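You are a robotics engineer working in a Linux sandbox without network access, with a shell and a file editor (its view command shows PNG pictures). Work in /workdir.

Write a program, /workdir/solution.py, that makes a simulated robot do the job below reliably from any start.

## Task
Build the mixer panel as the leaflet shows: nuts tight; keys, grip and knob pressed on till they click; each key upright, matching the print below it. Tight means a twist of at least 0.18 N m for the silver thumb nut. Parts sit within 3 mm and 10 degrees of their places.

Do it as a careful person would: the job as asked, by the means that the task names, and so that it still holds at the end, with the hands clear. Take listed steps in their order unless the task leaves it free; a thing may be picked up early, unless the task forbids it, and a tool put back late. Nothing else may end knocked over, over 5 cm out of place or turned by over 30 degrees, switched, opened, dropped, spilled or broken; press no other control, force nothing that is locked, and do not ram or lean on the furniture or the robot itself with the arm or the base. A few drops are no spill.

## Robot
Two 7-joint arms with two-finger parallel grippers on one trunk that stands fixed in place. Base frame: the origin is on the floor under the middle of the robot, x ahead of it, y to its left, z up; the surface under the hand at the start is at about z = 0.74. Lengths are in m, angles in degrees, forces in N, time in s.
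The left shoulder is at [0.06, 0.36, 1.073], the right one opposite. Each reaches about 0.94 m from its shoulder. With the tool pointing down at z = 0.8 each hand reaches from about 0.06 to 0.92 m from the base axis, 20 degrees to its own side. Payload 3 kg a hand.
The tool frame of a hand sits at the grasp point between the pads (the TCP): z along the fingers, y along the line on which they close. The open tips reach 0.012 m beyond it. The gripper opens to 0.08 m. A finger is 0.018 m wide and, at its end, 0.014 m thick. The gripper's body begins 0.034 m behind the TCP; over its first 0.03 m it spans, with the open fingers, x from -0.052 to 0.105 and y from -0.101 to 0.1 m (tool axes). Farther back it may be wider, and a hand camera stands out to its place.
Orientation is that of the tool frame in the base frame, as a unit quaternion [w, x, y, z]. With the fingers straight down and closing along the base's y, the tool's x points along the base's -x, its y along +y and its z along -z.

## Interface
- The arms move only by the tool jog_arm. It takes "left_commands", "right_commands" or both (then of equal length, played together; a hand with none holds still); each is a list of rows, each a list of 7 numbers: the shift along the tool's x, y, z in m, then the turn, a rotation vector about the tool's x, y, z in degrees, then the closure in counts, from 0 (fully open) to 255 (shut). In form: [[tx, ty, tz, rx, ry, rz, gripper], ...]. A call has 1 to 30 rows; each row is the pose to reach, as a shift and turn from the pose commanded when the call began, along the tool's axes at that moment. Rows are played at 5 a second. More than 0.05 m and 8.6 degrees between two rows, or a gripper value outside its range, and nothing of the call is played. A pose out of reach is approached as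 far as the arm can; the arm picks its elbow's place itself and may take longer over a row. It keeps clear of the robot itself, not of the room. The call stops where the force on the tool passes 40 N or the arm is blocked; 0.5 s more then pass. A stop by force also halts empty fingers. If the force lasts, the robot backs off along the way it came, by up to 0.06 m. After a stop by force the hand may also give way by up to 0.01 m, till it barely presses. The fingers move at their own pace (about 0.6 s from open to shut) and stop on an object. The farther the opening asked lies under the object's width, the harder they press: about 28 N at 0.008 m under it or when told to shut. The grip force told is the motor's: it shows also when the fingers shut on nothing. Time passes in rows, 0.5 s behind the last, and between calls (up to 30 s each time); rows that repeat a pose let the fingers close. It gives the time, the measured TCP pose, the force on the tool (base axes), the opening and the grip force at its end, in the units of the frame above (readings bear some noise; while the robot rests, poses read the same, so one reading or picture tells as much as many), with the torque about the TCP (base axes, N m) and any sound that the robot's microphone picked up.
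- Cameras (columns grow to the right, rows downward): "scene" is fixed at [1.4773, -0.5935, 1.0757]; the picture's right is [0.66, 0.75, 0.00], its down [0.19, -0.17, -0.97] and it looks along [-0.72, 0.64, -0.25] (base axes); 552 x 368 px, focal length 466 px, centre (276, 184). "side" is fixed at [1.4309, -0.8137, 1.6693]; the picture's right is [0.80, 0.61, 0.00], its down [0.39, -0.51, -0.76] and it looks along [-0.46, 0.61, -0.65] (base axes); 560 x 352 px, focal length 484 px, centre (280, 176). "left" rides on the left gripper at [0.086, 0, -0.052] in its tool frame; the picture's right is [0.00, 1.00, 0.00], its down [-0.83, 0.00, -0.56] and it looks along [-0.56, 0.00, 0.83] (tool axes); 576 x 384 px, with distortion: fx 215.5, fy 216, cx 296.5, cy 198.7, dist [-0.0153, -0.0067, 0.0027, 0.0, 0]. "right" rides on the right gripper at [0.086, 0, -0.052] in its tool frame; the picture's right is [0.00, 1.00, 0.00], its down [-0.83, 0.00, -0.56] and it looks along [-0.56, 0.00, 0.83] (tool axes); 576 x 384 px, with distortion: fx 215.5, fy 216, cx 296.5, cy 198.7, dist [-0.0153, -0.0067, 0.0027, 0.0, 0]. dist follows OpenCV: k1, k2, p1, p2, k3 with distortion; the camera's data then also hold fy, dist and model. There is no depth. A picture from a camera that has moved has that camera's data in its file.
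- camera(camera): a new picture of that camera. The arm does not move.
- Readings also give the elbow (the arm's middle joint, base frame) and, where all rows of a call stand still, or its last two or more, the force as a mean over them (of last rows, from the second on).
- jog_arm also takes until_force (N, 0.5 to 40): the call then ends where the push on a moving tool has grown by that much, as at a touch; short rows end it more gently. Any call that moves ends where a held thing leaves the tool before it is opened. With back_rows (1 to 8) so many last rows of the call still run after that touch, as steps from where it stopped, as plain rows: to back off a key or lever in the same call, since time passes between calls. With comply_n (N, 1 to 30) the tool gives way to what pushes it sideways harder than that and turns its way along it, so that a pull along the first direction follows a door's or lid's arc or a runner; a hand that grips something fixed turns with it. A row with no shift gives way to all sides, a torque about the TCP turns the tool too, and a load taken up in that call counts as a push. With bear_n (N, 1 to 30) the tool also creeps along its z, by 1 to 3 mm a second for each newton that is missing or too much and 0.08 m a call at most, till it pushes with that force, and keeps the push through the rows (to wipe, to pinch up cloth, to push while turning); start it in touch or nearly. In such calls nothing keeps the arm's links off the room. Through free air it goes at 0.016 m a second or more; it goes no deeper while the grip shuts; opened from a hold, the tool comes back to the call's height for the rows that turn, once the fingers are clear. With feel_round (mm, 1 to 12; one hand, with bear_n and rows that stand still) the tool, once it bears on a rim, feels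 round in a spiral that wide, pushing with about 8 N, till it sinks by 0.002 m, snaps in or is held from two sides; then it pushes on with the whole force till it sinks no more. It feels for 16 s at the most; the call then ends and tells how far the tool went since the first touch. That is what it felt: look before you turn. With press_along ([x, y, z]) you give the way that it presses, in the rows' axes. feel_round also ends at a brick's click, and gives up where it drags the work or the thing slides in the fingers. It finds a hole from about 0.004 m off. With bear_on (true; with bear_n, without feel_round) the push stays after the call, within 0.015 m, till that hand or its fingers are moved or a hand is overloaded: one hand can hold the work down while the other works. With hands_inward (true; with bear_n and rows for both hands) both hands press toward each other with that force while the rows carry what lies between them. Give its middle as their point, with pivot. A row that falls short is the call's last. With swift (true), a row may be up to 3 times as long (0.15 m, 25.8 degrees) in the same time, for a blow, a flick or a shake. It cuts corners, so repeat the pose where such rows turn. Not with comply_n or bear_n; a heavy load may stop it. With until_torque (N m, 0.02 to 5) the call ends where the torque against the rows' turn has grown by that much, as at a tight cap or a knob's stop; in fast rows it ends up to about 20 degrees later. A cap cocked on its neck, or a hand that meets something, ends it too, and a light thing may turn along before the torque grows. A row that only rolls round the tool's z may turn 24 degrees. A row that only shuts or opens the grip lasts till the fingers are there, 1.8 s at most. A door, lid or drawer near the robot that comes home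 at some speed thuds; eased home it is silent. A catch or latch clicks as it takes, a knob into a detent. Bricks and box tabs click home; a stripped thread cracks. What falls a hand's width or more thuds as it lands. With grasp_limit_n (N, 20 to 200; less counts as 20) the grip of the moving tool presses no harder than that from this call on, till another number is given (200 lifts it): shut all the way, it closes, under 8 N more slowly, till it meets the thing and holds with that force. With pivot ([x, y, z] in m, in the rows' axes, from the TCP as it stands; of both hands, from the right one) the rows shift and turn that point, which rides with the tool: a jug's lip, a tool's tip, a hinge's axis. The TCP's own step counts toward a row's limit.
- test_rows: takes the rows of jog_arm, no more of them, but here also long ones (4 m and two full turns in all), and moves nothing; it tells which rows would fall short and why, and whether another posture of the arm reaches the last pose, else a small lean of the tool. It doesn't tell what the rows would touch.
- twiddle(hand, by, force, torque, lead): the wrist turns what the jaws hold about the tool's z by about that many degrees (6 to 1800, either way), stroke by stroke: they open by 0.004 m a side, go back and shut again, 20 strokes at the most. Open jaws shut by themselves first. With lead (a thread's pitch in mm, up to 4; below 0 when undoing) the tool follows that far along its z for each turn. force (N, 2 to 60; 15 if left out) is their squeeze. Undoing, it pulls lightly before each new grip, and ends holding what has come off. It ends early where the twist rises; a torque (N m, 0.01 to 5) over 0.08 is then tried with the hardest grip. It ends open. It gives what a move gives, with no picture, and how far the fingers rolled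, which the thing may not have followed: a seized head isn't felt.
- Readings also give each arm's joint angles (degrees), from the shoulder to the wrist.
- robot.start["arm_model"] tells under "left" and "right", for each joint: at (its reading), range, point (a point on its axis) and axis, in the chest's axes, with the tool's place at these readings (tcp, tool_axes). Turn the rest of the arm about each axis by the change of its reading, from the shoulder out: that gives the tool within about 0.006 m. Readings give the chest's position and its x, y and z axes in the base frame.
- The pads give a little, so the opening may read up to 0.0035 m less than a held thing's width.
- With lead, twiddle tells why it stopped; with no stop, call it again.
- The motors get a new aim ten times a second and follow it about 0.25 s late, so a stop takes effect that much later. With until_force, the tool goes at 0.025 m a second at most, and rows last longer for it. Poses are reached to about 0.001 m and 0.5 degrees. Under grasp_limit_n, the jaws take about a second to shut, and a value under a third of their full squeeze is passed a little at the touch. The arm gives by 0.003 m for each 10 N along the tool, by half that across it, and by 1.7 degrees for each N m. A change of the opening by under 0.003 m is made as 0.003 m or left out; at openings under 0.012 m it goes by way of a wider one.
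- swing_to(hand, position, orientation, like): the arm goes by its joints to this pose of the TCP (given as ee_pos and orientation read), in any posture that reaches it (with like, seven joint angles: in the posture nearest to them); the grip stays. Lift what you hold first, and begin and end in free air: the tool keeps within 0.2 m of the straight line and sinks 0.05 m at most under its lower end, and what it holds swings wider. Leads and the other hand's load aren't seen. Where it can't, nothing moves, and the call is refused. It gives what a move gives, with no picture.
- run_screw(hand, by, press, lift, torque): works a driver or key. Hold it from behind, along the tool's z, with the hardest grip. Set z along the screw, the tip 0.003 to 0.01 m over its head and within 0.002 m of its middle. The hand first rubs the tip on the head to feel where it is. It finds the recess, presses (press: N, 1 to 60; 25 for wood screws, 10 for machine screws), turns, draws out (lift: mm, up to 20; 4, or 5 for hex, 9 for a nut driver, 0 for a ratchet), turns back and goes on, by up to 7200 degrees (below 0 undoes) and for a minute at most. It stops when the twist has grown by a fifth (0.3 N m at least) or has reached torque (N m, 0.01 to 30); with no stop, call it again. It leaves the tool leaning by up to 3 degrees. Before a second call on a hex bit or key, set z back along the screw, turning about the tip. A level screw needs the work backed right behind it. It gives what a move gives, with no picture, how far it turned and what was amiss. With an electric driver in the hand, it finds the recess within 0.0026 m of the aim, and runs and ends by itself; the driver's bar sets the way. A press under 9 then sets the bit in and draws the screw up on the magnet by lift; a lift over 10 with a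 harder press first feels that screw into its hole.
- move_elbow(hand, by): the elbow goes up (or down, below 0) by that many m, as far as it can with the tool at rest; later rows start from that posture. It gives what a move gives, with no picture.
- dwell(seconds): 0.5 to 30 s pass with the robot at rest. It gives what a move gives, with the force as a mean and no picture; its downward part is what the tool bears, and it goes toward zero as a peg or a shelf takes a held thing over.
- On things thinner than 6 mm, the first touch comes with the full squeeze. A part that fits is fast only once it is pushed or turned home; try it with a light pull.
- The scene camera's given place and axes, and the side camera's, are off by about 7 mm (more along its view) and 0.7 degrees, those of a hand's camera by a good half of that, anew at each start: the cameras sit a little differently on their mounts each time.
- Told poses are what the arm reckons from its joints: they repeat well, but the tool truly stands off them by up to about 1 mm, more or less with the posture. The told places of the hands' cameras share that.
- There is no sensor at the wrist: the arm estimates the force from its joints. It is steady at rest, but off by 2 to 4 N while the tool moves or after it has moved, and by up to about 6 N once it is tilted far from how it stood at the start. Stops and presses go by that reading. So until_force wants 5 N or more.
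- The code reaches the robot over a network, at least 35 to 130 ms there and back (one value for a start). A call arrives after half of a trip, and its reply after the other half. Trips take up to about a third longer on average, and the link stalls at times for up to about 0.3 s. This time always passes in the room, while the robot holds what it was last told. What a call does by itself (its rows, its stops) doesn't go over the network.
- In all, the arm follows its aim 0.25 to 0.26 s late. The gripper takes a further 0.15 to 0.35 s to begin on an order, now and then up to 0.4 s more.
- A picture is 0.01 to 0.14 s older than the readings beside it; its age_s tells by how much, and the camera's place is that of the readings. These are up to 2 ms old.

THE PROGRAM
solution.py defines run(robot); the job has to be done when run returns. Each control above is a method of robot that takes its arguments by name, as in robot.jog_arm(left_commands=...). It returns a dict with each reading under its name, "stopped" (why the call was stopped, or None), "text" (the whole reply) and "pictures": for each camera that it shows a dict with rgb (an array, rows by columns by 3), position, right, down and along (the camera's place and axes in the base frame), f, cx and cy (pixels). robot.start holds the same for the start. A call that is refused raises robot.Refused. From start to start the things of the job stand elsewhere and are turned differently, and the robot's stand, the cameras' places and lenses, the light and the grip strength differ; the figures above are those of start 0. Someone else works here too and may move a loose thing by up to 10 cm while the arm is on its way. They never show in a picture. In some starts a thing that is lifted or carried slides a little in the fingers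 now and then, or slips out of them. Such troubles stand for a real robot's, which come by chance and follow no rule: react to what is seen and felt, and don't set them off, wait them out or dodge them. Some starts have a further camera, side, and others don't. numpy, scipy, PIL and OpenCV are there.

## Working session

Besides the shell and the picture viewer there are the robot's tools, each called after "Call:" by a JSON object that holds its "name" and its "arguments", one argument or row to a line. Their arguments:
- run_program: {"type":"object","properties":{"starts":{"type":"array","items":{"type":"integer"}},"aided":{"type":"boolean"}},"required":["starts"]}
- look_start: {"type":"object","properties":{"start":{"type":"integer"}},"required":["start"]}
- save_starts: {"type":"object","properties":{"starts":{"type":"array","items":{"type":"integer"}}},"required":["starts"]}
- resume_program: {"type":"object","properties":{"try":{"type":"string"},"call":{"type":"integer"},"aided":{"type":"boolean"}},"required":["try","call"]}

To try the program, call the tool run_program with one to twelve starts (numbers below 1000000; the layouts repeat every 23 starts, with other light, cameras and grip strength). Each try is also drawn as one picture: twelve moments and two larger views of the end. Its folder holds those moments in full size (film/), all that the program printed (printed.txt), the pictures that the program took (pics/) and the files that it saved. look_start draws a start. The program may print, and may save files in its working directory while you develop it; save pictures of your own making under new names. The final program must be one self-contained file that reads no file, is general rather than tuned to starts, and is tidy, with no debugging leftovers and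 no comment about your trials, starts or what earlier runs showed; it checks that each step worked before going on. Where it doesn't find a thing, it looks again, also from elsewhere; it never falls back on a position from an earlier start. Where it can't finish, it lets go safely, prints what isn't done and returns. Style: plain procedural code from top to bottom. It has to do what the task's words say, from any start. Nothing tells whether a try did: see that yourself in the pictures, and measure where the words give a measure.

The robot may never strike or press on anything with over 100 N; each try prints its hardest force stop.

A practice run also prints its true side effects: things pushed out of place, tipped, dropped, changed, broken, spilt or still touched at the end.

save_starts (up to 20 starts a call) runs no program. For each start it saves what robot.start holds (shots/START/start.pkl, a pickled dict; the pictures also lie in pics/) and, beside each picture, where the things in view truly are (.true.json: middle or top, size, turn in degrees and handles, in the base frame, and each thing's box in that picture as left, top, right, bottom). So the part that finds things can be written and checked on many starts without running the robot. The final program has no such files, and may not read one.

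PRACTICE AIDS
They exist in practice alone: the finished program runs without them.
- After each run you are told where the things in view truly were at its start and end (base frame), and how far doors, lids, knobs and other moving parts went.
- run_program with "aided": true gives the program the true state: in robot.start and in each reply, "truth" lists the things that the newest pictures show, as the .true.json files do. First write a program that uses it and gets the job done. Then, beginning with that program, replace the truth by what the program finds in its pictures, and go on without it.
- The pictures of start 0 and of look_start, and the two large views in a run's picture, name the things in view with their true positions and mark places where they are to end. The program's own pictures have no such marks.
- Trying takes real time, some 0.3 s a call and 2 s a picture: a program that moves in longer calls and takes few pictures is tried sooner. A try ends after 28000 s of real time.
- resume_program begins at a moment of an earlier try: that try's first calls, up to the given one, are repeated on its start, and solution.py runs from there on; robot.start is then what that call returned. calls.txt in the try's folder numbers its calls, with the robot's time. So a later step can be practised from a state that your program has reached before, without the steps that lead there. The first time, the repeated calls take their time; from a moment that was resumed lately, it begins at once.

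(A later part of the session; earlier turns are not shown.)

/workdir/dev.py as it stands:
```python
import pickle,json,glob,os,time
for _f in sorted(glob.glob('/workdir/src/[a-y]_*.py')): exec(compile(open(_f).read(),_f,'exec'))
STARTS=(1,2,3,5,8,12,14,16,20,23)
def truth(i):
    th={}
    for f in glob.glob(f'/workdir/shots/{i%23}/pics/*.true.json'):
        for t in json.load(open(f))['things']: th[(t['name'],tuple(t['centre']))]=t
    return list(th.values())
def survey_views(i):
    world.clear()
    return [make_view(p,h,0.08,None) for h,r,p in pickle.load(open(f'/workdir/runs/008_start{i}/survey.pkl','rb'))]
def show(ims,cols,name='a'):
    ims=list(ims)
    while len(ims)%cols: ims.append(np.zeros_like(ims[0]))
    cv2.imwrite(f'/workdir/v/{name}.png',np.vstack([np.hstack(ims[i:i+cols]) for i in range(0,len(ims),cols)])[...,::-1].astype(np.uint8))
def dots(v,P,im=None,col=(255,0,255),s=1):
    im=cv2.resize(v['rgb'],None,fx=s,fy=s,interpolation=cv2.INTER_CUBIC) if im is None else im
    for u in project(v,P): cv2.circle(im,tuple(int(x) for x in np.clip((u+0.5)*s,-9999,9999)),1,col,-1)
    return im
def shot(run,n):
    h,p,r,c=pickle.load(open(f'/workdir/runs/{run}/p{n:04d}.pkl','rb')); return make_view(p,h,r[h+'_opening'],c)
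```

Call:
{"name": "run_program", "arguments": {
  "starts": [0,12,5,8]
}}

```text
start 0: the program ran to its end; ended at 4 s after 2 calls; force stops 0; side effects: none; picture: runs/011_start0/film.png
truly, at the start (base frame, m): panel chassis middle [0.771, 0.117, 0.76], turned 91.0 degrees; circuit board middle [0.87, -0.233, 0.763], turned 46.0 degrees; face plate middle [0.888, 0.472, 0.752], turned 136.0 degrees; silver thumb nut middle [0.542, 0.353, 0.748], turned -43.0 degrees; silver thumb nut middle [0.571, 0.087, 0.748], turned 155.0 degrees; silver thumb nut middle [0.65, 0.301, 0.748], turned -2.0 degrees; silver thumb nut middle [0.533, 0.487, 0.748], turned 114.0 degrees; red key cap middle [0.632, -0.089, 0.748], turned 114.0 degrees; red key cap middle [0.565, -0.214, 0.748], turned 177.0 degrees; red key cap middle [0.589, 0.031, 0.748], turned 153.0 degrees; red key cap middle [0.634, 0.081, 0.748], turned 138.0 degrees; green key cap middle [0.635, -0.041, 0.748], turned -115.0 degrees; green key cap middle [0.569, 0.203, 0.748], turned -141.0 degrees; green key cap middle [0.604, -0.357, 0.748], turned 45.0 degrees; green key cap middle [0.612, -0.185, 0.748], turned 154.0 degrees; white key cap middle [0.632, -0.141, 0.748], turned -104.0 degrees
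truly, at the end (base frame, m): panel chassis middle [0.771, 0.117, 0.76], turned 91.0 degrees; circuit board middle [0.87, -0.233, 0.763], turned 46.0 degrees; face plate middle [0.888, 0.472, 0.752], turned 136.0 degrees; silver thumb nut middle [0.542, 0.353, 0.748], turned -43.0 degrees; silver thumb nut middle [0.571, 0.087, 0.748], turned 155.0 degrees; silver thumb nut middle [0.65, 0.301, 0.748], turned -2.0 degrees; silver thumb nut middle [0.533, 0.487, 0.748], turned 114.0 degrees; red key cap middle [0.632, -0.089, 0.748], turned 114.0 degrees; red key cap middle [0.565, -0.214, 0.748], turned 177.0 degrees; red key cap middle [0.589, 0.031, 0.748], turned 153.0 degrees; red key cap middle [0.634, 0.081, 0.748], turned 138.0 degrees; green key cap middle [0.635, -0.041, 0.748], turned -115.0 degrees; green key cap middle [0.569, 0.203, 0.748], turned -141.0 degrees; green key cap middle [0.604, -0.357, 0.748], turned 45.0 degrees; green key cap middle [0.612, -0.185, 0.748], turned 154.0 degrees; white key cap middle [0.632, -0.141, 0.748], turned -104.0 degrees
^^^^^
  File "solution.py", line 850, in exits
    first = [end] + [raised(end, min(rise, 0.05))] * (rise > 0 and end[2, 3] < TABLE + 0.12)
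                    ~~~~~~~~~~~~~~~~~~~~~~~~~~~~~~~^~~~~~~~~~~~~~~~~~~~~~~~~~~~~~~~~~~~~~~~~
TypeError: can't multiply sequence by non-int of type 'numpy.bool'

start 12: the program ran to its end; ended at 4 s after 2 calls; force stops 0; side effects: none; picture: runs/011_start12/film.png
truly, at the start (base frame, m): panel chassis middle [0.843, 0.074, 0.76], turned 79.0 degrees; circuit board middle [0.956, -0.282, 0.763], turned -100.0 degrees; face plate middle [0.917, 0.419, 0.752], turned -101.0 degrees; silver thumb nut middle [0.68, 0.353, 0.748], turned -3.0 degrees; silver thumb nut middle [0.666, 0.104, 0.748], turned 114.0 degrees; silver thumb nut middle [0.622, 0.169, 0.748], turned -25.0 degrees; silver thumb nut middle [0.687, 0.165, 0.748], turned -98.0 degrees; red key cap middle [0.756, -0.146, 0.748], turned 106.0 degrees; red key cap middle [0.785, -0.285, 0.748], turned 9.0 degrees; red key cap middle [0.59, -0.174, 0.748], turned -10.0 degrees; red key cap middle [0.693, -0.301, 0.748], turned -150.0 degrees; green key cap middle [0.762, -0.364, 0.748], turned -20.0 degrees; green key cap middle [0.677, -0.065, 0.748], turned -71.0 degrees; green key cap middle [0.692, -0.404, 0.748], turned -84.0 degrees; green key cap middle [0.61, 0.043, 0.748], turned -165.0 degrees; white key cap middle [0.671, -0.257, 0.748], turned -71.0 degrees
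truly, at the end (base frame, m): panel chassis middle [0.843, 0.074, 0.76], turned 79.0 degrees; circuit board middle [0.956, -0.282, 0.763], turned -100.0 degrees; face plate middle [0.917, 0.419, 0.752], turned -101.0 degrees; silver thumb nut middle [0.68, 0.353, 0.748], turned -3.0 degrees; silver thumb nut middle [0.666, 0.104, 0.748], turned 114.0 degrees; silver thumb nut middle [0.622, 0.169, 0.748], turned -25.0 degrees; silver thumb nut middle [0.687, 0.165, 0.748], turned -98.0 degrees; red key cap middle [0.756, -0.146, 0.748], turned 106.0 degrees; red key cap middle [0.785, -0.285, 0.748], turned 9.0 degrees; red key cap middle [0.59, -0.174, 0.748], turned -10.0 degrees; red key cap middle [0.693, -0.301, 0.748], turned -150.0 degrees; green key cap middle [0.762, -0.364, 0.748], turned -20.0 degrees; green key cap middle [0.677, -0.065, 0.748], turned -71.0 degrees; green key cap middle [0.692, -0.404, 0.748], turned -84.0 degrees; green key cap middle [0.61, 0.043, 0.748], turned -165.0 degrees; white key cap middle [0.671, -0.257, 0.748], turned -71.0 degrees
^^^^^
  File "solution.py", line 850, in exits
    first = [end] + [raised(end, min(rise, 0.05))] * (rise > 0 and end[2, 3] < TABLE + 0.12)
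                    ~~~~~~~~~~~~~~~~~~~~~~~~~~~~~~~^~~~~~~~~~~~~~~~~~~~~~~~~~~~~~~~~~~~~~~~~
TypeError: can't multiply sequence by non-int of type 'numpy.bool'

start 5: the program ran to its end; ended at 4 s after 2 calls; force stops 0; side effects: none; picture: runs/011_start5/film.png
truly, at the start (base frame, m): panel chassis middle [0.907, 0.075, 0.76], turned 17.0 degrees; circuit board middle [0.933, -0.268, 0.763], turned 124.0 degrees; face plate middle [0.899, 0.412, 0.752], turned 107.0 degrees; silver thumb nut middle [0.693, 0.19, 0.748], turned -174.0 degrees; silver thumb nut middle [0.683, 0.136, 0.748], turned -152.0 degrees; silver thumb nut middle [0.694, -0.072, 0.748], turned 77.0 degrees; silver thumb nut middle [0.633, 0.372, 0.748], turned 36.0 degrees; red key cap middle [0.59, -0.304, 0.748], turned 134.0 degrees; red key cap middle [0.727, -0.428, 0.748], turned 7.0 degrees; red key cap middle [0.596, 0.063, 0.748], turned 136.0 degrees; red key cap middle [0.683, -0.167, 0.748], turned 178.0 degrees; green key cap middle [0.754, -0.08, 0.748], turned 122.0 degrees; green key cap middle [0.591, 0.14, 0.748], turned 166.0 degrees; green key cap middle [0.614, -0.202, 0.748], turned 137.0 degrees; green key cap middle [0.684, -0.346, 0.748], turned -61.0 degrees; white key cap middle [0.733, -0.122, 0.748], turned -143.0 degrees
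truly, at the end (base frame, m): panel chassis middle [0.907, 0.075, 0.76], turned 17.0 degrees; circuit board middle [0.933, -0.268, 0.763], turned 124.0 degrees; face plate middle [0.899, 0.412, 0.752], turned 107.0 degrees; silver thumb nut middle [0.693, 0.19, 0.748], turned -174.0 degrees; silver thumb nut middle [0.683, 0.136, 0.748], turned -152.0 degrees; silver thumb nut middle [0.694, -0.072, 0.748], turned 77.0 degrees; silver thumb nut middle [0.633, 0.372, 0.748], turned 36.0 degrees; red key cap middle [0.59, -0.304, 0.748], turned 134.0 degrees; red key cap middle [0.727, -0.428, 0.748], turned 7.0 degrees; red key cap middle [0.596, 0.063, 0.748], turned 136.0 degrees; red key cap middle [0.683, -0.167, 0.748], turned 178.0 degrees; green key cap middle [0.754, -0.08, 0.748], turned 122.0 degrees; green key cap middle [0.591, 0.14, 0.748], turned 166.0 degrees; green key cap middle [0.614, -0.202, 0.748], turned 137.0 degrees; green key cap middle [0.684, -0.346, 0.748], turned -61.0 degrees; white key cap middle [0.733, -0.122, 0.748], turned -143.0 degrees
^^^^^
  File "solution.py", line 850, in exits
    first = [end] + [raised(end, min(rise, 0.05))] * (rise > 0 and end[2, 3] < TABLE + 0.12)
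                    ~~~~~~~~~~~~~~~~~~~~~~~~~~~~~~~^~~~~~~~~~~~~~~~~~~~~~~~~~~~~~~~~~~~~~~~~
TypeError: can't multiply sequence by non-int of type 'numpy.bool'

start 8: the program ran to its end; ended at 4 s after 2 calls; force stops 0; side effects: none; picture: runs/011_start8/film.png
truly, at the start (base frame, m): panel chassis middle [0.414, -0.137, 0.76], turned -28.0 degrees; circuit board middle [0.462, 0.127, 0.763], turned 179.0 degrees; face plate middle [0.484, -0.471, 0.752], turned -172.0 degrees; silver thumb nut middle [0.766, -0.367, 0.748], turned 67.0 degrees; silver thumb nut middle [0.749, -0.237, 0.748], turned 129.0 degrees; silver thumb nut middle [0.715, -0.158, 0.748], turned 143.0 degrees; silver thumb nut middle [0.714, -0.464, 0.748], turned 33.0 degrees; red key cap middle [0.784, 0.197, 0.748], turned 35.0 degrees; red key cap middle [0.692, 0.123, 0.748], turned -24.0 degrees; red key cap middle [0.751, 0.305, 0.748], turned -114.0 degrees; red key cap middle [0.695, -0.062, 0.748], turned -134.0 degrees; green key cap middle [0.792, 0.06, 0.748], turned 87.0 degrees; green key cap middle [0.694, 0.078, 0.748], turned 179.0 degrees; green key cap middle [0.65, 0.04, 0.748], turned -126.0 degrees; green key cap middle [0.638, 0.086, 0.748], turned 156.0 degrees; white key cap middle [0.77, -0.055, 0.748], turned 37.0 degrees
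truly, at the end (base frame, m): panel chassis middle [0.414, -0.137, 0.76], turned -28.0 degrees; circuit board middle [0.462, 0.127, 0.763], turned 179.0 degrees; face plate middle [0.484, -0.471, 0.752], turned -172.0 degrees; silver thumb nut middle [0.766, -0.367, 0.748], turned 67.0 degrees; silver thumb nut middle [0.749, -0.237, 0.748], turned 129.0 degrees; silver thumb nut middle [0.715, -0.158, 0.748], turned 143.0 degrees; silver thumb nut middle [0.714, -0.464, 0.748], turned 33.0 degrees; red key cap middle [0.784, 0.197, 0.748], turned 35.0 degrees; red key cap middle [0.692, 0.123, 0.748], turned -24.0 degrees; red key cap middle [0.751, 0.305, 0.748], turned -114.0 degrees; red key cap middle [0.695, -0.062, 0.748], turned -134.0 degrees; green key cap middle [0.792, 0.06, 0.748], turned 87.0 degrees; green key cap middle [0.694, 0.078, 0.748], turned 179.0 degrees; green key cap middle [0.65, 0.04, 0.748], turned -126.0 degrees; green key cap middle [0.638, 0.086, 0.748], turned 156.0 degrees; white key cap middle [0.77, -0.055, 0.748], turned 37.0 degrees
^^^^^
  File "solution.py", line 850, in exits
    first = [end] + [raised(end, min(rise, 0.05))] * (rise > 0 and end[2, 3] < TABLE + 0.12)
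                    ~~~~~~~~~~~~~~~~~~~~~~~~~~~~~~~^~~~~~~~~~~~~~~~~~~~~~~~~~~~~~~~~~~~~~~~~
TypeError: can't multiply sequence by non-int of type 'numpy.bool'
```

```bash
cd /workdir && wc -l src/*.py && cat build.sh && cat x1.py && cat t1.py | head -60
```

```text
   94 src/a_head.py
  111 src/b_camera.py
  237 src/c_large.py
  151 src/d_small.py
  120 src/e_room.py
  148 src/f_arm.py
  154 src/g_robot.py
  124 src/h_survey.py
   88 src/i_inspect.py
  130 src/j_carry.py
  363 src/k_shift.py
   75 src/l_fit.py
   22 src/survey_test.py
   44 src/z_dev.py
 1861 total
#!/bin/sh
# ./build.sh [extra files]: solution.py = the sources + extras
cd /workdir; cat src/[a-y]_*.py "$@" > solution.py; python -m py_compile solution.py
def run(robot):
    connect(Spy(robot))
    try:
        survey(); checkpoint('survey')
        c = part_named('chassis'); inspect(c); find_front(c); log('chassis', brief(c['pose'])); checkpoint('front')
        bring_chassis(); log('chassis', brief(c['pose'])); checkpoint('chassis')
        fit_flat('board'); checkpoint('board')
        fit_flat('plate'); checkpoint('plate')
    except Exception: log(traceback.format_exc()); print(traceback.format_exc()[-300:]); checkpoint('end')
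from dev import *
import sys
K={'silver thumb nut':'nut','red key cap':'red','green key cap':'green','white key cap':'white','panel chassis':'chassis','circuit board':'board','face plate':'plate'}
def setup(i):
    V=survey_views(i)[:4]; map_room(V); world['parts']=[]
    for t in truth(i):
        k=K[t['name']]; world['parts'].append(dict(kind=k,name=k,pose=flat_pose(*t['centre'][:2],t['yaw']),exact=True,fitted=False))
    for h in HANDS: robot_state[h]=dict(aim=resting_pose(h))
if __name__=='__main__':
  for i in STARTS:
    setup(i); c=part_named('chassis'); t0=time.time()
    try: S=plan_strokes(c,[])
    except Trouble as e: print(i,e); continue
    z=np.array([footprint_row('chassis',p,0.018) for s in S for p in s[2]]).reshape(-1,8)
    print(i,round(time.time()-t0,1),np.round(c['pose'][:2,3],2),round(yaw_of(c['pose'])),[(int(m),len(p)-1,stud_grip(c,s,p) is not None) for m,s,p in S],S and (np.round(S[-1][2][-1][:2,3],2),round(yaw_of(S[-1][2][-1])),len(in_the_way(z))))
```

```bash
cd /workdir && cat src/a_head.py src/b_camera.py src/f_arm.py src/g_robot.py
```

```text
"""Builds the mixer panel: board, face plate, thumb nuts, keys, knob and fader grip.

Lengths are in m and angles in degrees. A pose is a 4 x 4 matrix in the base frame. The frame of a part
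has its origin under the part's middle, x along its length and y toward its back.
"""
import itertools

import cv2
import numpy as np
from scipy import ndimage
from scipy.optimize import least_squares, linear_sum_assignment
from scipy.spatial.transform import Rotation

TABLE = 0.74
HANDS = ("left", "right")

robot_state = {}    # the link, the latest readings, and per hand: its aim, its jaws and its camera's correction
world = {}          # what has been seen: the table, the fixtures, the large parts and the small parts


class Trouble(Exception):
    """A step did not go as it should."""


# ---------------------------------------------------------------- poses

def pose_of(position, rotation=np.eye(3)):
    pose = np.eye(4)
    pose[:3, :3], pose[:3, 3] = rotation, position
    return pose


def turn(axis, degrees):
    c, s = np.cos(np.radians(degrees)), np.sin(np.radians(degrees))
    return np.array({"x": [[1, 0, 0], [0, c, -s], [0, s, c]], "y": [[c, 0, s], [0, 1, 0], [-s, 0, c]],
                     "z": [[c, -s, 0], [s, c, 0], [0, 0, 1]]}[axis], float)


def flat_pose(x, y, yaw, z=TABLE):
    return pose_of([x, y, z], turn("z", yaw))


def tool_pose(position, yaw, pitch=0.0):
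    """Fingers down, the camera looking ahead along yaw. A positive pitch lifts the camera's side."""
    return pose_of(position, turn("z", yaw) @ np.diag([-1.0, 1.0, -1.0]) @ turn("y", pitch))


def apply(pose, points):
    return np.asarray(points, float) @ pose[:3, :3].T + pose[:3, 3]


def inverse(pose):
    return pose_of(-pose[:3, :3].T @ pose[:3, 3], pose[:3, :3].T)


def shifted(pose, shift):
    return pose_of(pose[:3, 3] + shift, pose[:3, :3])


def raised(pose, height):
    return shifted(pose, [0, 0, height])


def nudged(pose, step):
    """The pose after a shift and a turn (a rotation vector, in radians) in its own axes."""
    return pose @ pose_of(step[:3], cv2.Rodrigues(np.array(step[3:6], float))[0])


def wrap(degrees, period=360.0):
    return (degrees + period / 2) % period - period / 2


def yaw_of(pose):
    return float(np.degrees(np.arctan2(-pose[0, 1], pose[1, 1])))


def tilt_of(pose):
    return float(np.degrees(np.arccos(min(1.0, abs(pose[2, 2])))))


def gap(first, second):
    """Distance and angle between two poses."""
    cosine = (np.trace(first[:3, :3].T @ second[:3, :3]) - 1) / 2
    return float(np.linalg.norm(first[:3, 3] - second[:3, 3])), float(np.degrees(np.arccos(np.clip(cosine, -1, 1))))


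def unit(vector):
    return vector / (np.linalg.norm(vector, axis=-1, keepdims=True) + 1e-12)


def heading(degrees):
    return np.array([np.cos(np.radians(degrees)), np.sin(np.radians(degrees)), 0.0])


# ---------------------------------------------------------------- pictures

CAMERA_PLACE = np.array([0.086, 0.0, -0.052])
CAMERA_AXES = turn("y", -34.0) @ np.array([[0.0, -1.0, 0.0], [1.0, 0.0, 0.0], [0.0, 0.0, 1.0]])
NOMINAL_MOUNT = pose_of(CAMERA_PLACE, CAMERA_AXES)


def project(view, points, camera=None):
    """Pixels of base-frame points."""
    camera = view["camera"] if camera is None else camera
    local = (np.asarray(points, float) - camera[:3, 3]) @ camera[:3, :3]
    depth = np.maximum(local[..., 2], 1e-3)
    x, y = local[..., 0] / depth, local[..., 1] / depth
    k1, k2, p1, p2, k3 = view["dist"]
    r2 = np.minimum(x * x + y * y, 4.5)
    radial = 1 + r2 * (k1 + r2 * (k2 + r2 * k3))
    u = x * radial + 2 * p1 * x * y + p2 * (r2 + 2 * x * x)
    v = y * radial + 2 * p2 * x * y + p1 * (r2 + 2 * y * y)
    return np.stack([u, v], -1) * view["focal"] + view["centre"]


def on_plane(view, pixels, z):
    """Where the rays of these pixels meet the level z."""
    matrix = np.array([[view["focal"][0], 0, view["centre"][0]], [0, view["focal"][1], view["centre"][1]], [0, 0, 1]])
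    flat = cv2.undistortPoints(np.asarray(pixels, float).reshape(-1, 1, 2), matrix, view["dist"])[:, 0]
    rays = np.c_[flat, np.ones(len(flat))] @ view["camera"][:3, :3].T
    origin = view["camera"][:3, 3]
    return origin + rays * ((z - origin[2]) / np.minimum(rays[:, 2], -1e-3))[:, None]


def lookup(image, pixels, outside=0.0):
    """Values of an image at pixels of any shape."""
    flat = np.clip(np.asarray(pixels, np.float32).reshape(-1, 2), -1e4, 1e4)
    padded = np.zeros((-(-len(flat) // 512) * 512, 2), np.float32)
    padded[:len(flat)] = flat
    values = cv2.remap(image, padded.reshape(-1, 512, 2), None, cv2.INTER_LINEAR, borderValue=(outside,) * 4)
    return values.reshape(len(padded), -1)[:len(flat)].reshape(np.shape(pixels)[:-1] + image.shape[2:])


def silhouette(view, points, grow=0):
    """Mask of the convex body with these corners; its edges are followed, as the lens bends them."""
    points = np.asarray(points, float)
    if len(points) <= 16:
        steps = np.linspace(0, 1, 9)[:, None, None, None]
        points = (points[:, None] * steps + points[None] * (1 - steps)).reshape(-1, 3)
    points = points[(points - view["camera"][:3, 3]) @ view["camera"][:3, 2] > 0.004]
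    mask = np.zeros(view["rgb"].shape[:2], np.uint8)
    if len(points) >= 3:
        hull = cv2.convexHull(np.clip(project(view, points), -4000, 4000).round().astype(np.int32))
        cv2.fillConvexPoly(mask, hull, 1)
        if grow:
            cv2.polylines(mask, [hull], True, 1, 2 * grow)
    return mask > 0


def corners(low, high):
    return np.array(list(itertools.product(*zip(low, high))), float)


def hand_mask(view, opening):
    """The pixels that the hand itself covers."""
    mask = silhouette(view, apply(view["tool"], corners((-0.03, -0.1, -0.08), (0.024, 0.1, -0.045))))
    for side in (-1, 1):
        def block(x, y0, y1, z0, z1):
            return corners((-x, side * (opening / 2 + y0), z0), (x, side * (opening / 2 + y1), z1))
        for piece in (block(0.0095, -0.002, 0.016, -0.011, 0.013),
                      np.vstack([block(0.0095, 0.005, 0.016, -0.011, -0.010), block(0.011, 0.012, 0.028, -0.035, -0.034)]),
                      block(0.011, 0.002, 0.028, -0.05, -0.032)):
            mask |= silhouette(view, apply(view["tool"], piece), 2 if view["calibrated"] else 12)
    return mask


def told_camera(picture):
    axes = np.array([picture["right"], picture["down"], picture["along"]], float).T
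    return pose_of(picture["position"], Rotation.from_matrix(axes).as_matrix())


def make_view(picture, hand, opening, correction, told_mount=NOMINAL_MOUNT):
    """A picture with its camera. The correction is that camera's true place in its told one, or None."""
    told = told_camera(picture)
    view = {"hand": hand, "picture": picture, "rgb": picture["rgb"], "told": told, "tool": told @ inverse(told_mount),
            "camera": told if correction is None else nudged(told, correction), "calibrated": correction is not None,
            "focal": np.array([picture["f"], picture.get("fy", picture["f"])], float),
            "centre": np.array([picture["cx"], picture["cy"]], float),
            "dist": np.array(picture.get("dist", np.zeros(5)), float),
            "smooth": cv2.GaussianBlur(picture["rgb"].astype(np.float32), (0, 0), 0.7)}
    view["free"] = (~hand_mask(view, opening)).astype(np.float32)
    view["tint"] = tint_against_table(view)
    return view


def tint_against_table(view):
    """Per pixel, in logarithms and against the table nearby: red over blue, green over blue, and brightness."""
    logs = np.log(view["smooth"] + 8)
    tint = np.stack([logs[..., 0] - logs[..., 2], logs[..., 1] - logs[..., 2], logs.mean(-1)], -1)
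    small, free = tint[::4, ::4], view["free"][::4, ::4] > 0
    bluish = free & (small[..., 0] < -0.1) & (small[..., 0] > -0.75) & (small[..., 1] < 0.02) \
        & (small[..., 1] > 0.6 * small[..., 0] - 0.03)
    known = world.setdefault("table tint", {})
    if view["hand"] not in known:
        known[view["hand"]] = np.median(small[bluish if bluish.any() else free], 0)
    usual = known[view["hand"]].copy()
    top = free & (np.abs(small[..., 0] - usual[0]) < 0.16) & (np.abs(small[..., 1] - usual[1]) < 0.08)
    if top.sum() > 200:
        usual = np.median(small[top], 0)
    top &= np.abs(small[..., 2] - usual[2]) < 0.6
    weight = cv2.GaussianBlur(top.astype(np.float32), (0, 0), 5)[..., None]
    local = (cv2.GaussianBlur(small * top[..., None], (0, 0), 5) + 0.02 * usual) / (weight + 0.02)
    return tint - cv2.resize(local.astype(np.float32), tint.shape[1::-1], interpolation=cv2.INTER_LINEAR)




# ---------------------------------------------------------------- what an arm can do

SIDE = {"left": 1.0, "right": -1.0}
SHOULDER = np.array([0.06, 0.36, 1.073])
UPPER_ARM, FOREARM, ELBOW_STEP, WRIST_STEP, HAND_LENGTH = 0.316, 0.384, 0.0825, 0.088, 0.2104
UP = np.array([0.0, 0.0, 1.0])
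LONGEST = 0.711
ROLL_RANGE = (-195.0, 105.0)


def cross(a, b):
    return np.array([a[1] * b[2] - a[2] * b[1], a[2] * b[0] - a[0] * b[2], a[0] * b[1] - a[1] * b[0]])


def shoulder_of(hand):
    return SHOULDER * [1, SIDE[hand], 1]


def stretch(hand, points):
    """The level distance of places from the shoulder."""
    return np.linalg.norm(np.asarray(points)[..., :2] - shoulder_of(hand)[:2], axis=-1)


def bearing(hand, place):
    """The direction from the shoulder to a place."""
    offset = place[:2] - shoulder_of(hand)[:2]
    return float(np.degrees(np.arctan2(offset[1], offset[0])))


def posture(hand, pose):
    """The arm, elbow up, with the tool at this pose; None if it can't. Strain grows toward its limits."""
    shoulder, fingers = shoulder_of(hand), pose[:3, 2]
    hub = pose[:3, 3] - HAND_LENGTH * fingers
    upper, fore = np.hypot(UPPER_ARM, ELBOW_STEP), np.hypot(FOREARM, ELBOW_STEP)
    hinge = normal = unit(cross(UP, hub - shoulder))
    for _ in range(4):
        wrist = hub - WRIST_STEP * unit(cross(fingers, hinge))
        span = float(np.linalg.norm(wrist - shoulder))
        if not 0.25 < span < LONGEST + 0.04:
            return None
        line = (wrist - shoulder) / span
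        normal = unit(cross(UP, line))
        above = cross(line, normal)
        bend = np.arccos(min(1.0, (fore ** 2 + span ** 2 - upper ** 2) / (2 * fore * span)))
        lean = bend + np.arctan2(ELBOW_STEP, FOREARM)
        forearm = np.cos(lean) * line - np.sin(lean) * above
        hinge = cross(forearm, fingers)
        hinge = unit(hinge * np.sign(hinge @ normal) + 0.03 * normal)
    link = unit(cross(fingers, hinge))
    twist = np.degrees(np.arccos(min(1.0, hinge @ normal)))
    flex = np.degrees(np.arctan2(forearm @ link, forearm @ fingers))
    roll = wrap(SIDE[hand] * np.degrees(np.arctan2(-link @ pose[:3, 1], -link @ pose[:3, 0])) + 45) - 45
    if span > LONGEST or twist > 70 or not -22 < flex < 165 or not ROLL_RANGE[0] < roll < ROLL_RANGE[1]:
        return None
    elbow = wrist - fore * (np.cos(bend) * line - np.sin(bend) * above)
    strain = (max(0.0, span - 0.66) / 0.04) ** 2 + (max(0.0, abs(roll + 45) - 110) / 35) ** 2 + (twist / 50) ** 2
    return {"hub": hub, "wrist": wrist, "elbow": elbow, "forearm": forearm, "roll": roll, "strain": strain,
            "span": span, "flex": flex, "twist": twist}


def lattice(low, high, step):
    """Points all over the faces of a box."""
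    axes = [np.linspace(a, b, max(2, int(np.ceil((b - a) / step)) + 1)) for a, b in zip(low, high)]
    points = np.stack(np.meshgrid(*axes), -1).reshape(-1, 3)
    return points[((points == low) | (points == high)).any(1)]


FINGER = np.vstack([lattice((-0.009, 0.0, -0.008), (0.009, 0.014, 0.012), 0.007),
                    lattice((-0.01, 0.005, -0.022), (0.01, 0.021, -0.016), 0.01),
                    lattice((-0.011, 0.003, -0.034), (0.011, 0.028, -0.028), 0.013)])
PALM = np.vstack([lattice((-0.032, -0.101, -0.1), (0.032, 0.101, -0.035), 0.022),
                  lattice((-0.052, -0.045, -0.085), (-0.034, 0.045, -0.044), 0.015),
                  lattice((0.045, -0.035, -0.075), (0.105, 0.035, -0.036), 0.018)])


def clearance(hand, pose, opening, boxes, load=None):
    """How far hand, arm and load stay from the table and the boxes, 0.05 at the most; -1 out of reach."""
    arm = posture(hand, pose)
    if arm is None:
        return -1.0
    finger = FINGER + [0, opening / 2, 0]
    groups = [apply(pose, np.vstack([finger, finger * [1, -1, 1]])), apply(pose, PALM)]
    least = min(group[:, 2].min() - TABLE for group in groups)
    if load is not None:
        groups.append(apply(pose, load))
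    shares = np.linspace(0, 1, 6)[:, None]
    balls = np.vstack([arm["hub"] + 0.075 * shares * pose[:3, 2], arm["wrist"], arm["elbow"],
                       arm["wrist"] - FOREARM * shares * arm["forearm"], shoulder_of(hand) * 0.3 + arm["elbow"] * 0.7 + 0.03 * UP])
    least = min(least, balls[:, 2].min() - TABLE - 0.055, least_distance(balls, boxes, 0.055))
    return min([least] + [least_distance(group, boxes) for group in groups])


def unwound(hand, pose):
    """The tool's yaw, counted through the turns that the wrist allows."""
    direction = bearing(hand, pose[:3, 3] - 0.1 * pose[:3, 2])
    return direction + SIDE[hand] * (wrap(SIDE[hand] * (yaw_of(pose) - direction) + 45) - 45)


def between(hand, first, second):
    """Poses from one to the other, a row apart."""
    swing = unwound(hand, second) - unwound(hand, first)
    rest = cv2.Rodrigues(first[:3, :3].T @ turn("z", -swing) @ second[:3, :3])[0]
    shift = second[:3, 3] - first[:3, 3]
    count = int(max(np.linalg.norm(shift) / 0.036, np.hypot(swing, np.degrees(np.linalg.norm(rest))) / 8.2)) + 1
    return [pose_of(first[:3, 3] + share * shift, turn("z", share * swing) @ first[:3, :3] @ cv2.Rodrigues(share * rest)[0])
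            for share in np.arange(1, count + 1) / count]


def route(hand, start, goal, opening, boxes, load=None):
    """A clear way for the tool, as poses a row apart; None if there is none."""
    ends = [(pose, clearance(hand, pose, opening, boxes, load)) for pose in (start, goal)]
    verdicts = {}

    def passable(first, second):
        key = first.tobytes() + second.tobytes()
        if key not in verdicts:
            upright = np.linalg.norm((first - second)[:2, 3]) < 0.002 and gap(first, second)[1] < 2
            leg = between(hand, first, second)
            samples = [pose for before, after in zip([first] + leg, leg)
                       for pose in (after, pose_of((before + after)[:3, 3] / 2, after[:3, :3]))]
            verdicts[key] = all(clearance(hand, pose, opening, boxes, load) >= least_room(pose, upright)
                                for pose in samples[len(leg)::3] + samples)
        return verdicts[key]

    def least_room(pose, upright):
        """Close to a tight end, the way may be as tight as that end."""
        return min([0.013] + [room - 0.002 + (0 if upright and gap(pose, end)[0] < 0.1 else 0.12 * gap(pose, end)[0])
                              for end, room in ends if room > -1 or gap(pose, end)[0] < 0.04])

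    def exits(end):
        inward = unit((shoulder_of(hand) - end[:3, 3]) * [1, 1, 0])
        ways = [[end]]
        for rise in (0.0, 0.025, 0.05, 0.09, 0.15, 0.24, 0.34):
            if end[2, 3] + rise < 1.2:
                first = [end] + [raised(end, min(rise, 0.05))] * (rise > 0 and end[2, 3] < TABLE + 0.12)
                ways += [first + [shifted(end, rise * UP + back * inward)] for back in (0.0, 0.06, 0.14, -0.09)
                         if rise or back > 0]
        return [way for way in ways if len(way) == 1 or posture(hand, way[-1])]

    def length(stops):
        return sum(np.linalg.norm((a - b)[:3, 3]) + 0.01 for a, b in zip(stops, stops[1:]))
    for stops in sorted((out + back[::-1] for out in exits(start) for back in exits(goal)), key=length):
        legs = [leg for leg in zip(stops, stops[1:]) if not np.allclose(*leg, atol=1e-5)]
        if all(passable(*leg) for leg in sorted(legs, key=lambda leg: gap(*leg)[0] + gap(*leg)[1])):
            return [pose for leg in legs for pose in between(hand, *leg) + [leg[1]]]
    return None


# ---------------------------------------------------------------- moving and looking

WIDE_OPEN = 0.08


def note(reply):
    robot_state["readings"].update({name: value for name, value in reply.items() if name != "pictures"})
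    return reply


def reading(hand, name):
    return np.array(robot_state["readings"][f"{hand}_{name}"], float)


def tcp(hand):
    w, x, y, z = reading(hand, "orientation")
    return pose_of(reading(hand, "ee_pos"), Rotation.from_quat([x, y, z, w]).as_matrix())


def connect(robot):
    robot_state.clear()
    world.clear()
    robot_state.update(robot=robot, readings={})
    note(robot.start)
    for hand in HANDS:
        robot_state[hand] = {"aim": tcp(hand), "jaws": WIDE_OPEN, "correction": None, "mounts": [], "load": None}


def play(hand, poses, jaws=None, **options):
    """Lead the tool through poses that lie a row apart. Gives the last reply."""
    arm = robot_state[hand]
    arm["jaws"] = arm["jaws"] if jaws is None else jaws
    closure = int(round(255 * (1 - np.clip(arm["jaws"] / WIDE_OPEN, 0, 1))))
    for first in range(0, len(poses), 30):
        steps = [difference(arm["aim"], pose) for pose in poses[first:first + 30]]
        rows = [[*map(float, step[:3]), *map(float, np.degrees(step[3:])), closure] for step in steps]
        reply = note(robot_state["robot"].jog_arm(**{f"{hand}_commands": rows}, **options))
        arm["aim"] = poses[first:first + 30][-1]
        distance, angle = gap(arm["aim"], tcp(hand))
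        if reply["stopped"] or "bear_n" in options or distance > 0.008 or angle > 4:
            arm["aim"] = tcp(hand)
            break
    return reply


def line(start, goal, step=0.02):
    """Poses along a short straight way."""
    distance, angle = gap(start, goal)
    count = int(max(distance / step, angle / 6)) + 1
    return [nudged(start, difference(start, goal) * k / count) for k in range(1, count + 1)]


def slide(hand, goal, step=0.02, jaws=None, **options):
    return play(hand, line(robot_state[hand]["aim"], goal, step) + [goal], jaws, **options)


def set_jaws(hand, opening):
    """Open or shut the jaws. Gives the opening that they reach."""
    play(hand, [robot_state[hand]["aim"]] * 3, opening)
    return float(reading(hand, "opening"))


def settle(hand, goal):
    """Take out what the tool stands off a pose that it was sent to."""
    arm = robot_state[hand]
    for _ in range(2):
        distance, angle = gap(tcp(hand), goal)
        if distance < 0.0005 and angle < 0.4 or distance > 0.01:
            break
        slide(hand, arm["aim"] @ inverse(tcp(hand)) @ goal)
    arm["aim"] = goal


def raise_elbow(hand):
    """Bring the elbow back up where it has drifted to the side."""
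    arm = posture(hand, tcp(hand))
    if arm is not None and np.linalg.norm(arm["elbow"] - reading(hand, "elbow")) > 0.07:
        try:
            note(robot_state["robot"].move_elbow(hand=hand, by=float(max(0.01, arm["elbow"][2] - reading(hand, "elbow")[2]))))
        except robot_state["robot"].Refused:
            pass


def resting_pose(hand):
    return tool_pose([0.5, 0.5 * SIDE[hand], 1.1], 15 * SIDE[hand])


def travel(hand, goal, jaws=None, make_room=True):
    """Bring the tool to a pose by a clear way; the other arm steps aside first."""
    other = HANDS[1 - HANDS.index(hand)]
    if make_room and gap(robot_state[other]["aim"], resting_pose(other))[0] > 0.02:
        travel(other, resting_pose(other), make_room=False)
    arm = robot_state[hand]
    for _ in range(3):
        opening = max(float(reading(hand, "opening")), arm["jaws"] if jaws is None else jaws)
        poses = route(hand, arm["aim"], goal, opening, obstacles(), arm["load"])
        if poses is None:
            raise Trouble(f"the {hand} hand finds no clear way")
        reply = play(hand, poses or [goal], jaws)
        if reply["stopped"] and (arm["load"] is not None or "force" in reply["stopped"]):
            raise Trouble(f"the {hand} hand was stopped on its way: {reply['stopped']}")
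        if gap(tcp(hand), goal)[0] < 0.008 and gap(tcp(hand), goal)[1] < 4:
            raise_elbow(hand)
            return
        raise_elbow(hand)
    raise Trouble(f"the {hand} hand does not get to its place")


def look(hand):
    """A view of this hand's camera."""
    arm = robot_state[hand]
    picture = robot_state["robot"].camera(camera=hand)["pictures"][hand]
    arm["mounts"].append(difference(NOMINAL_MOUNT, inverse(tcp(hand)) @ told_camera(picture)))
    arm["view"] = view_of(hand, picture, float(reading(hand, "opening")))
    return arm["view"]


def view_of(hand, picture, opening=WIDE_OPEN):
    arm = robot_state[hand]
    return make_view(picture, hand, opening, arm["correction"], nudged(NOMINAL_MOUNT, np.median(arm["mounts"], 0)))


def look_from(hand, pose, jaws=WIDE_OPEN):
    travel(hand, pose, jaws)
    return look(hand)


def in_picture(hand, tool, points):
    """The share of points that the camera would see above the fingers."""
    camera = tool @ NOMINAL_MOUNT
    column, row = project(robot_state[hand]["view"], points, camera).T
    ahead = (points - camera[:3, 3]) @ camera[:3, 2] > 0.02
    return float(np.mean(ahead & (column > 15) & (column < 560) & (row > 10) & (row < 250)))


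def vantage_points(hand, target, distances):
    """Tool poses from which the camera sees a place, each with the slant of that sight and the arm's strain."""
    boxes, poses = obstacles(), []
    for yaw, ahead, pitch, distance in itertools.product(range(0, 360, 20), (6, 22, 38), (-18, 0, 18, 35), distances):
        ray = np.sin(np.radians(ahead - pitch)) * heading(yaw) - np.cos(np.radians(ahead - pitch)) * UP
        tool = tool_pose(np.zeros(3), yaw, pitch)
        tool[:3, 3] = target - distance * ray - tool[:3, :3] @ CAMERA_PLACE
        if clearance(hand, tool, WIDE_OPEN, boxes) > 0.012:
            poses.append((tool, abs(ahead - pitch), posture(hand, tool)["strain"] + abs(pitch) / 60))
    return poses


def effort(hand, tool, start=None):
    """How far the hand has to go and turn."""
    start = robot_state[hand]["aim"] if start is None else start
    return gap(start, tool)[0] / 0.2 + abs(unwound(hand, tool) - unwound(hand, start)) / 45 \
        + np.linalg.norm(start[:3, 2] - tool[:3, 2])
```

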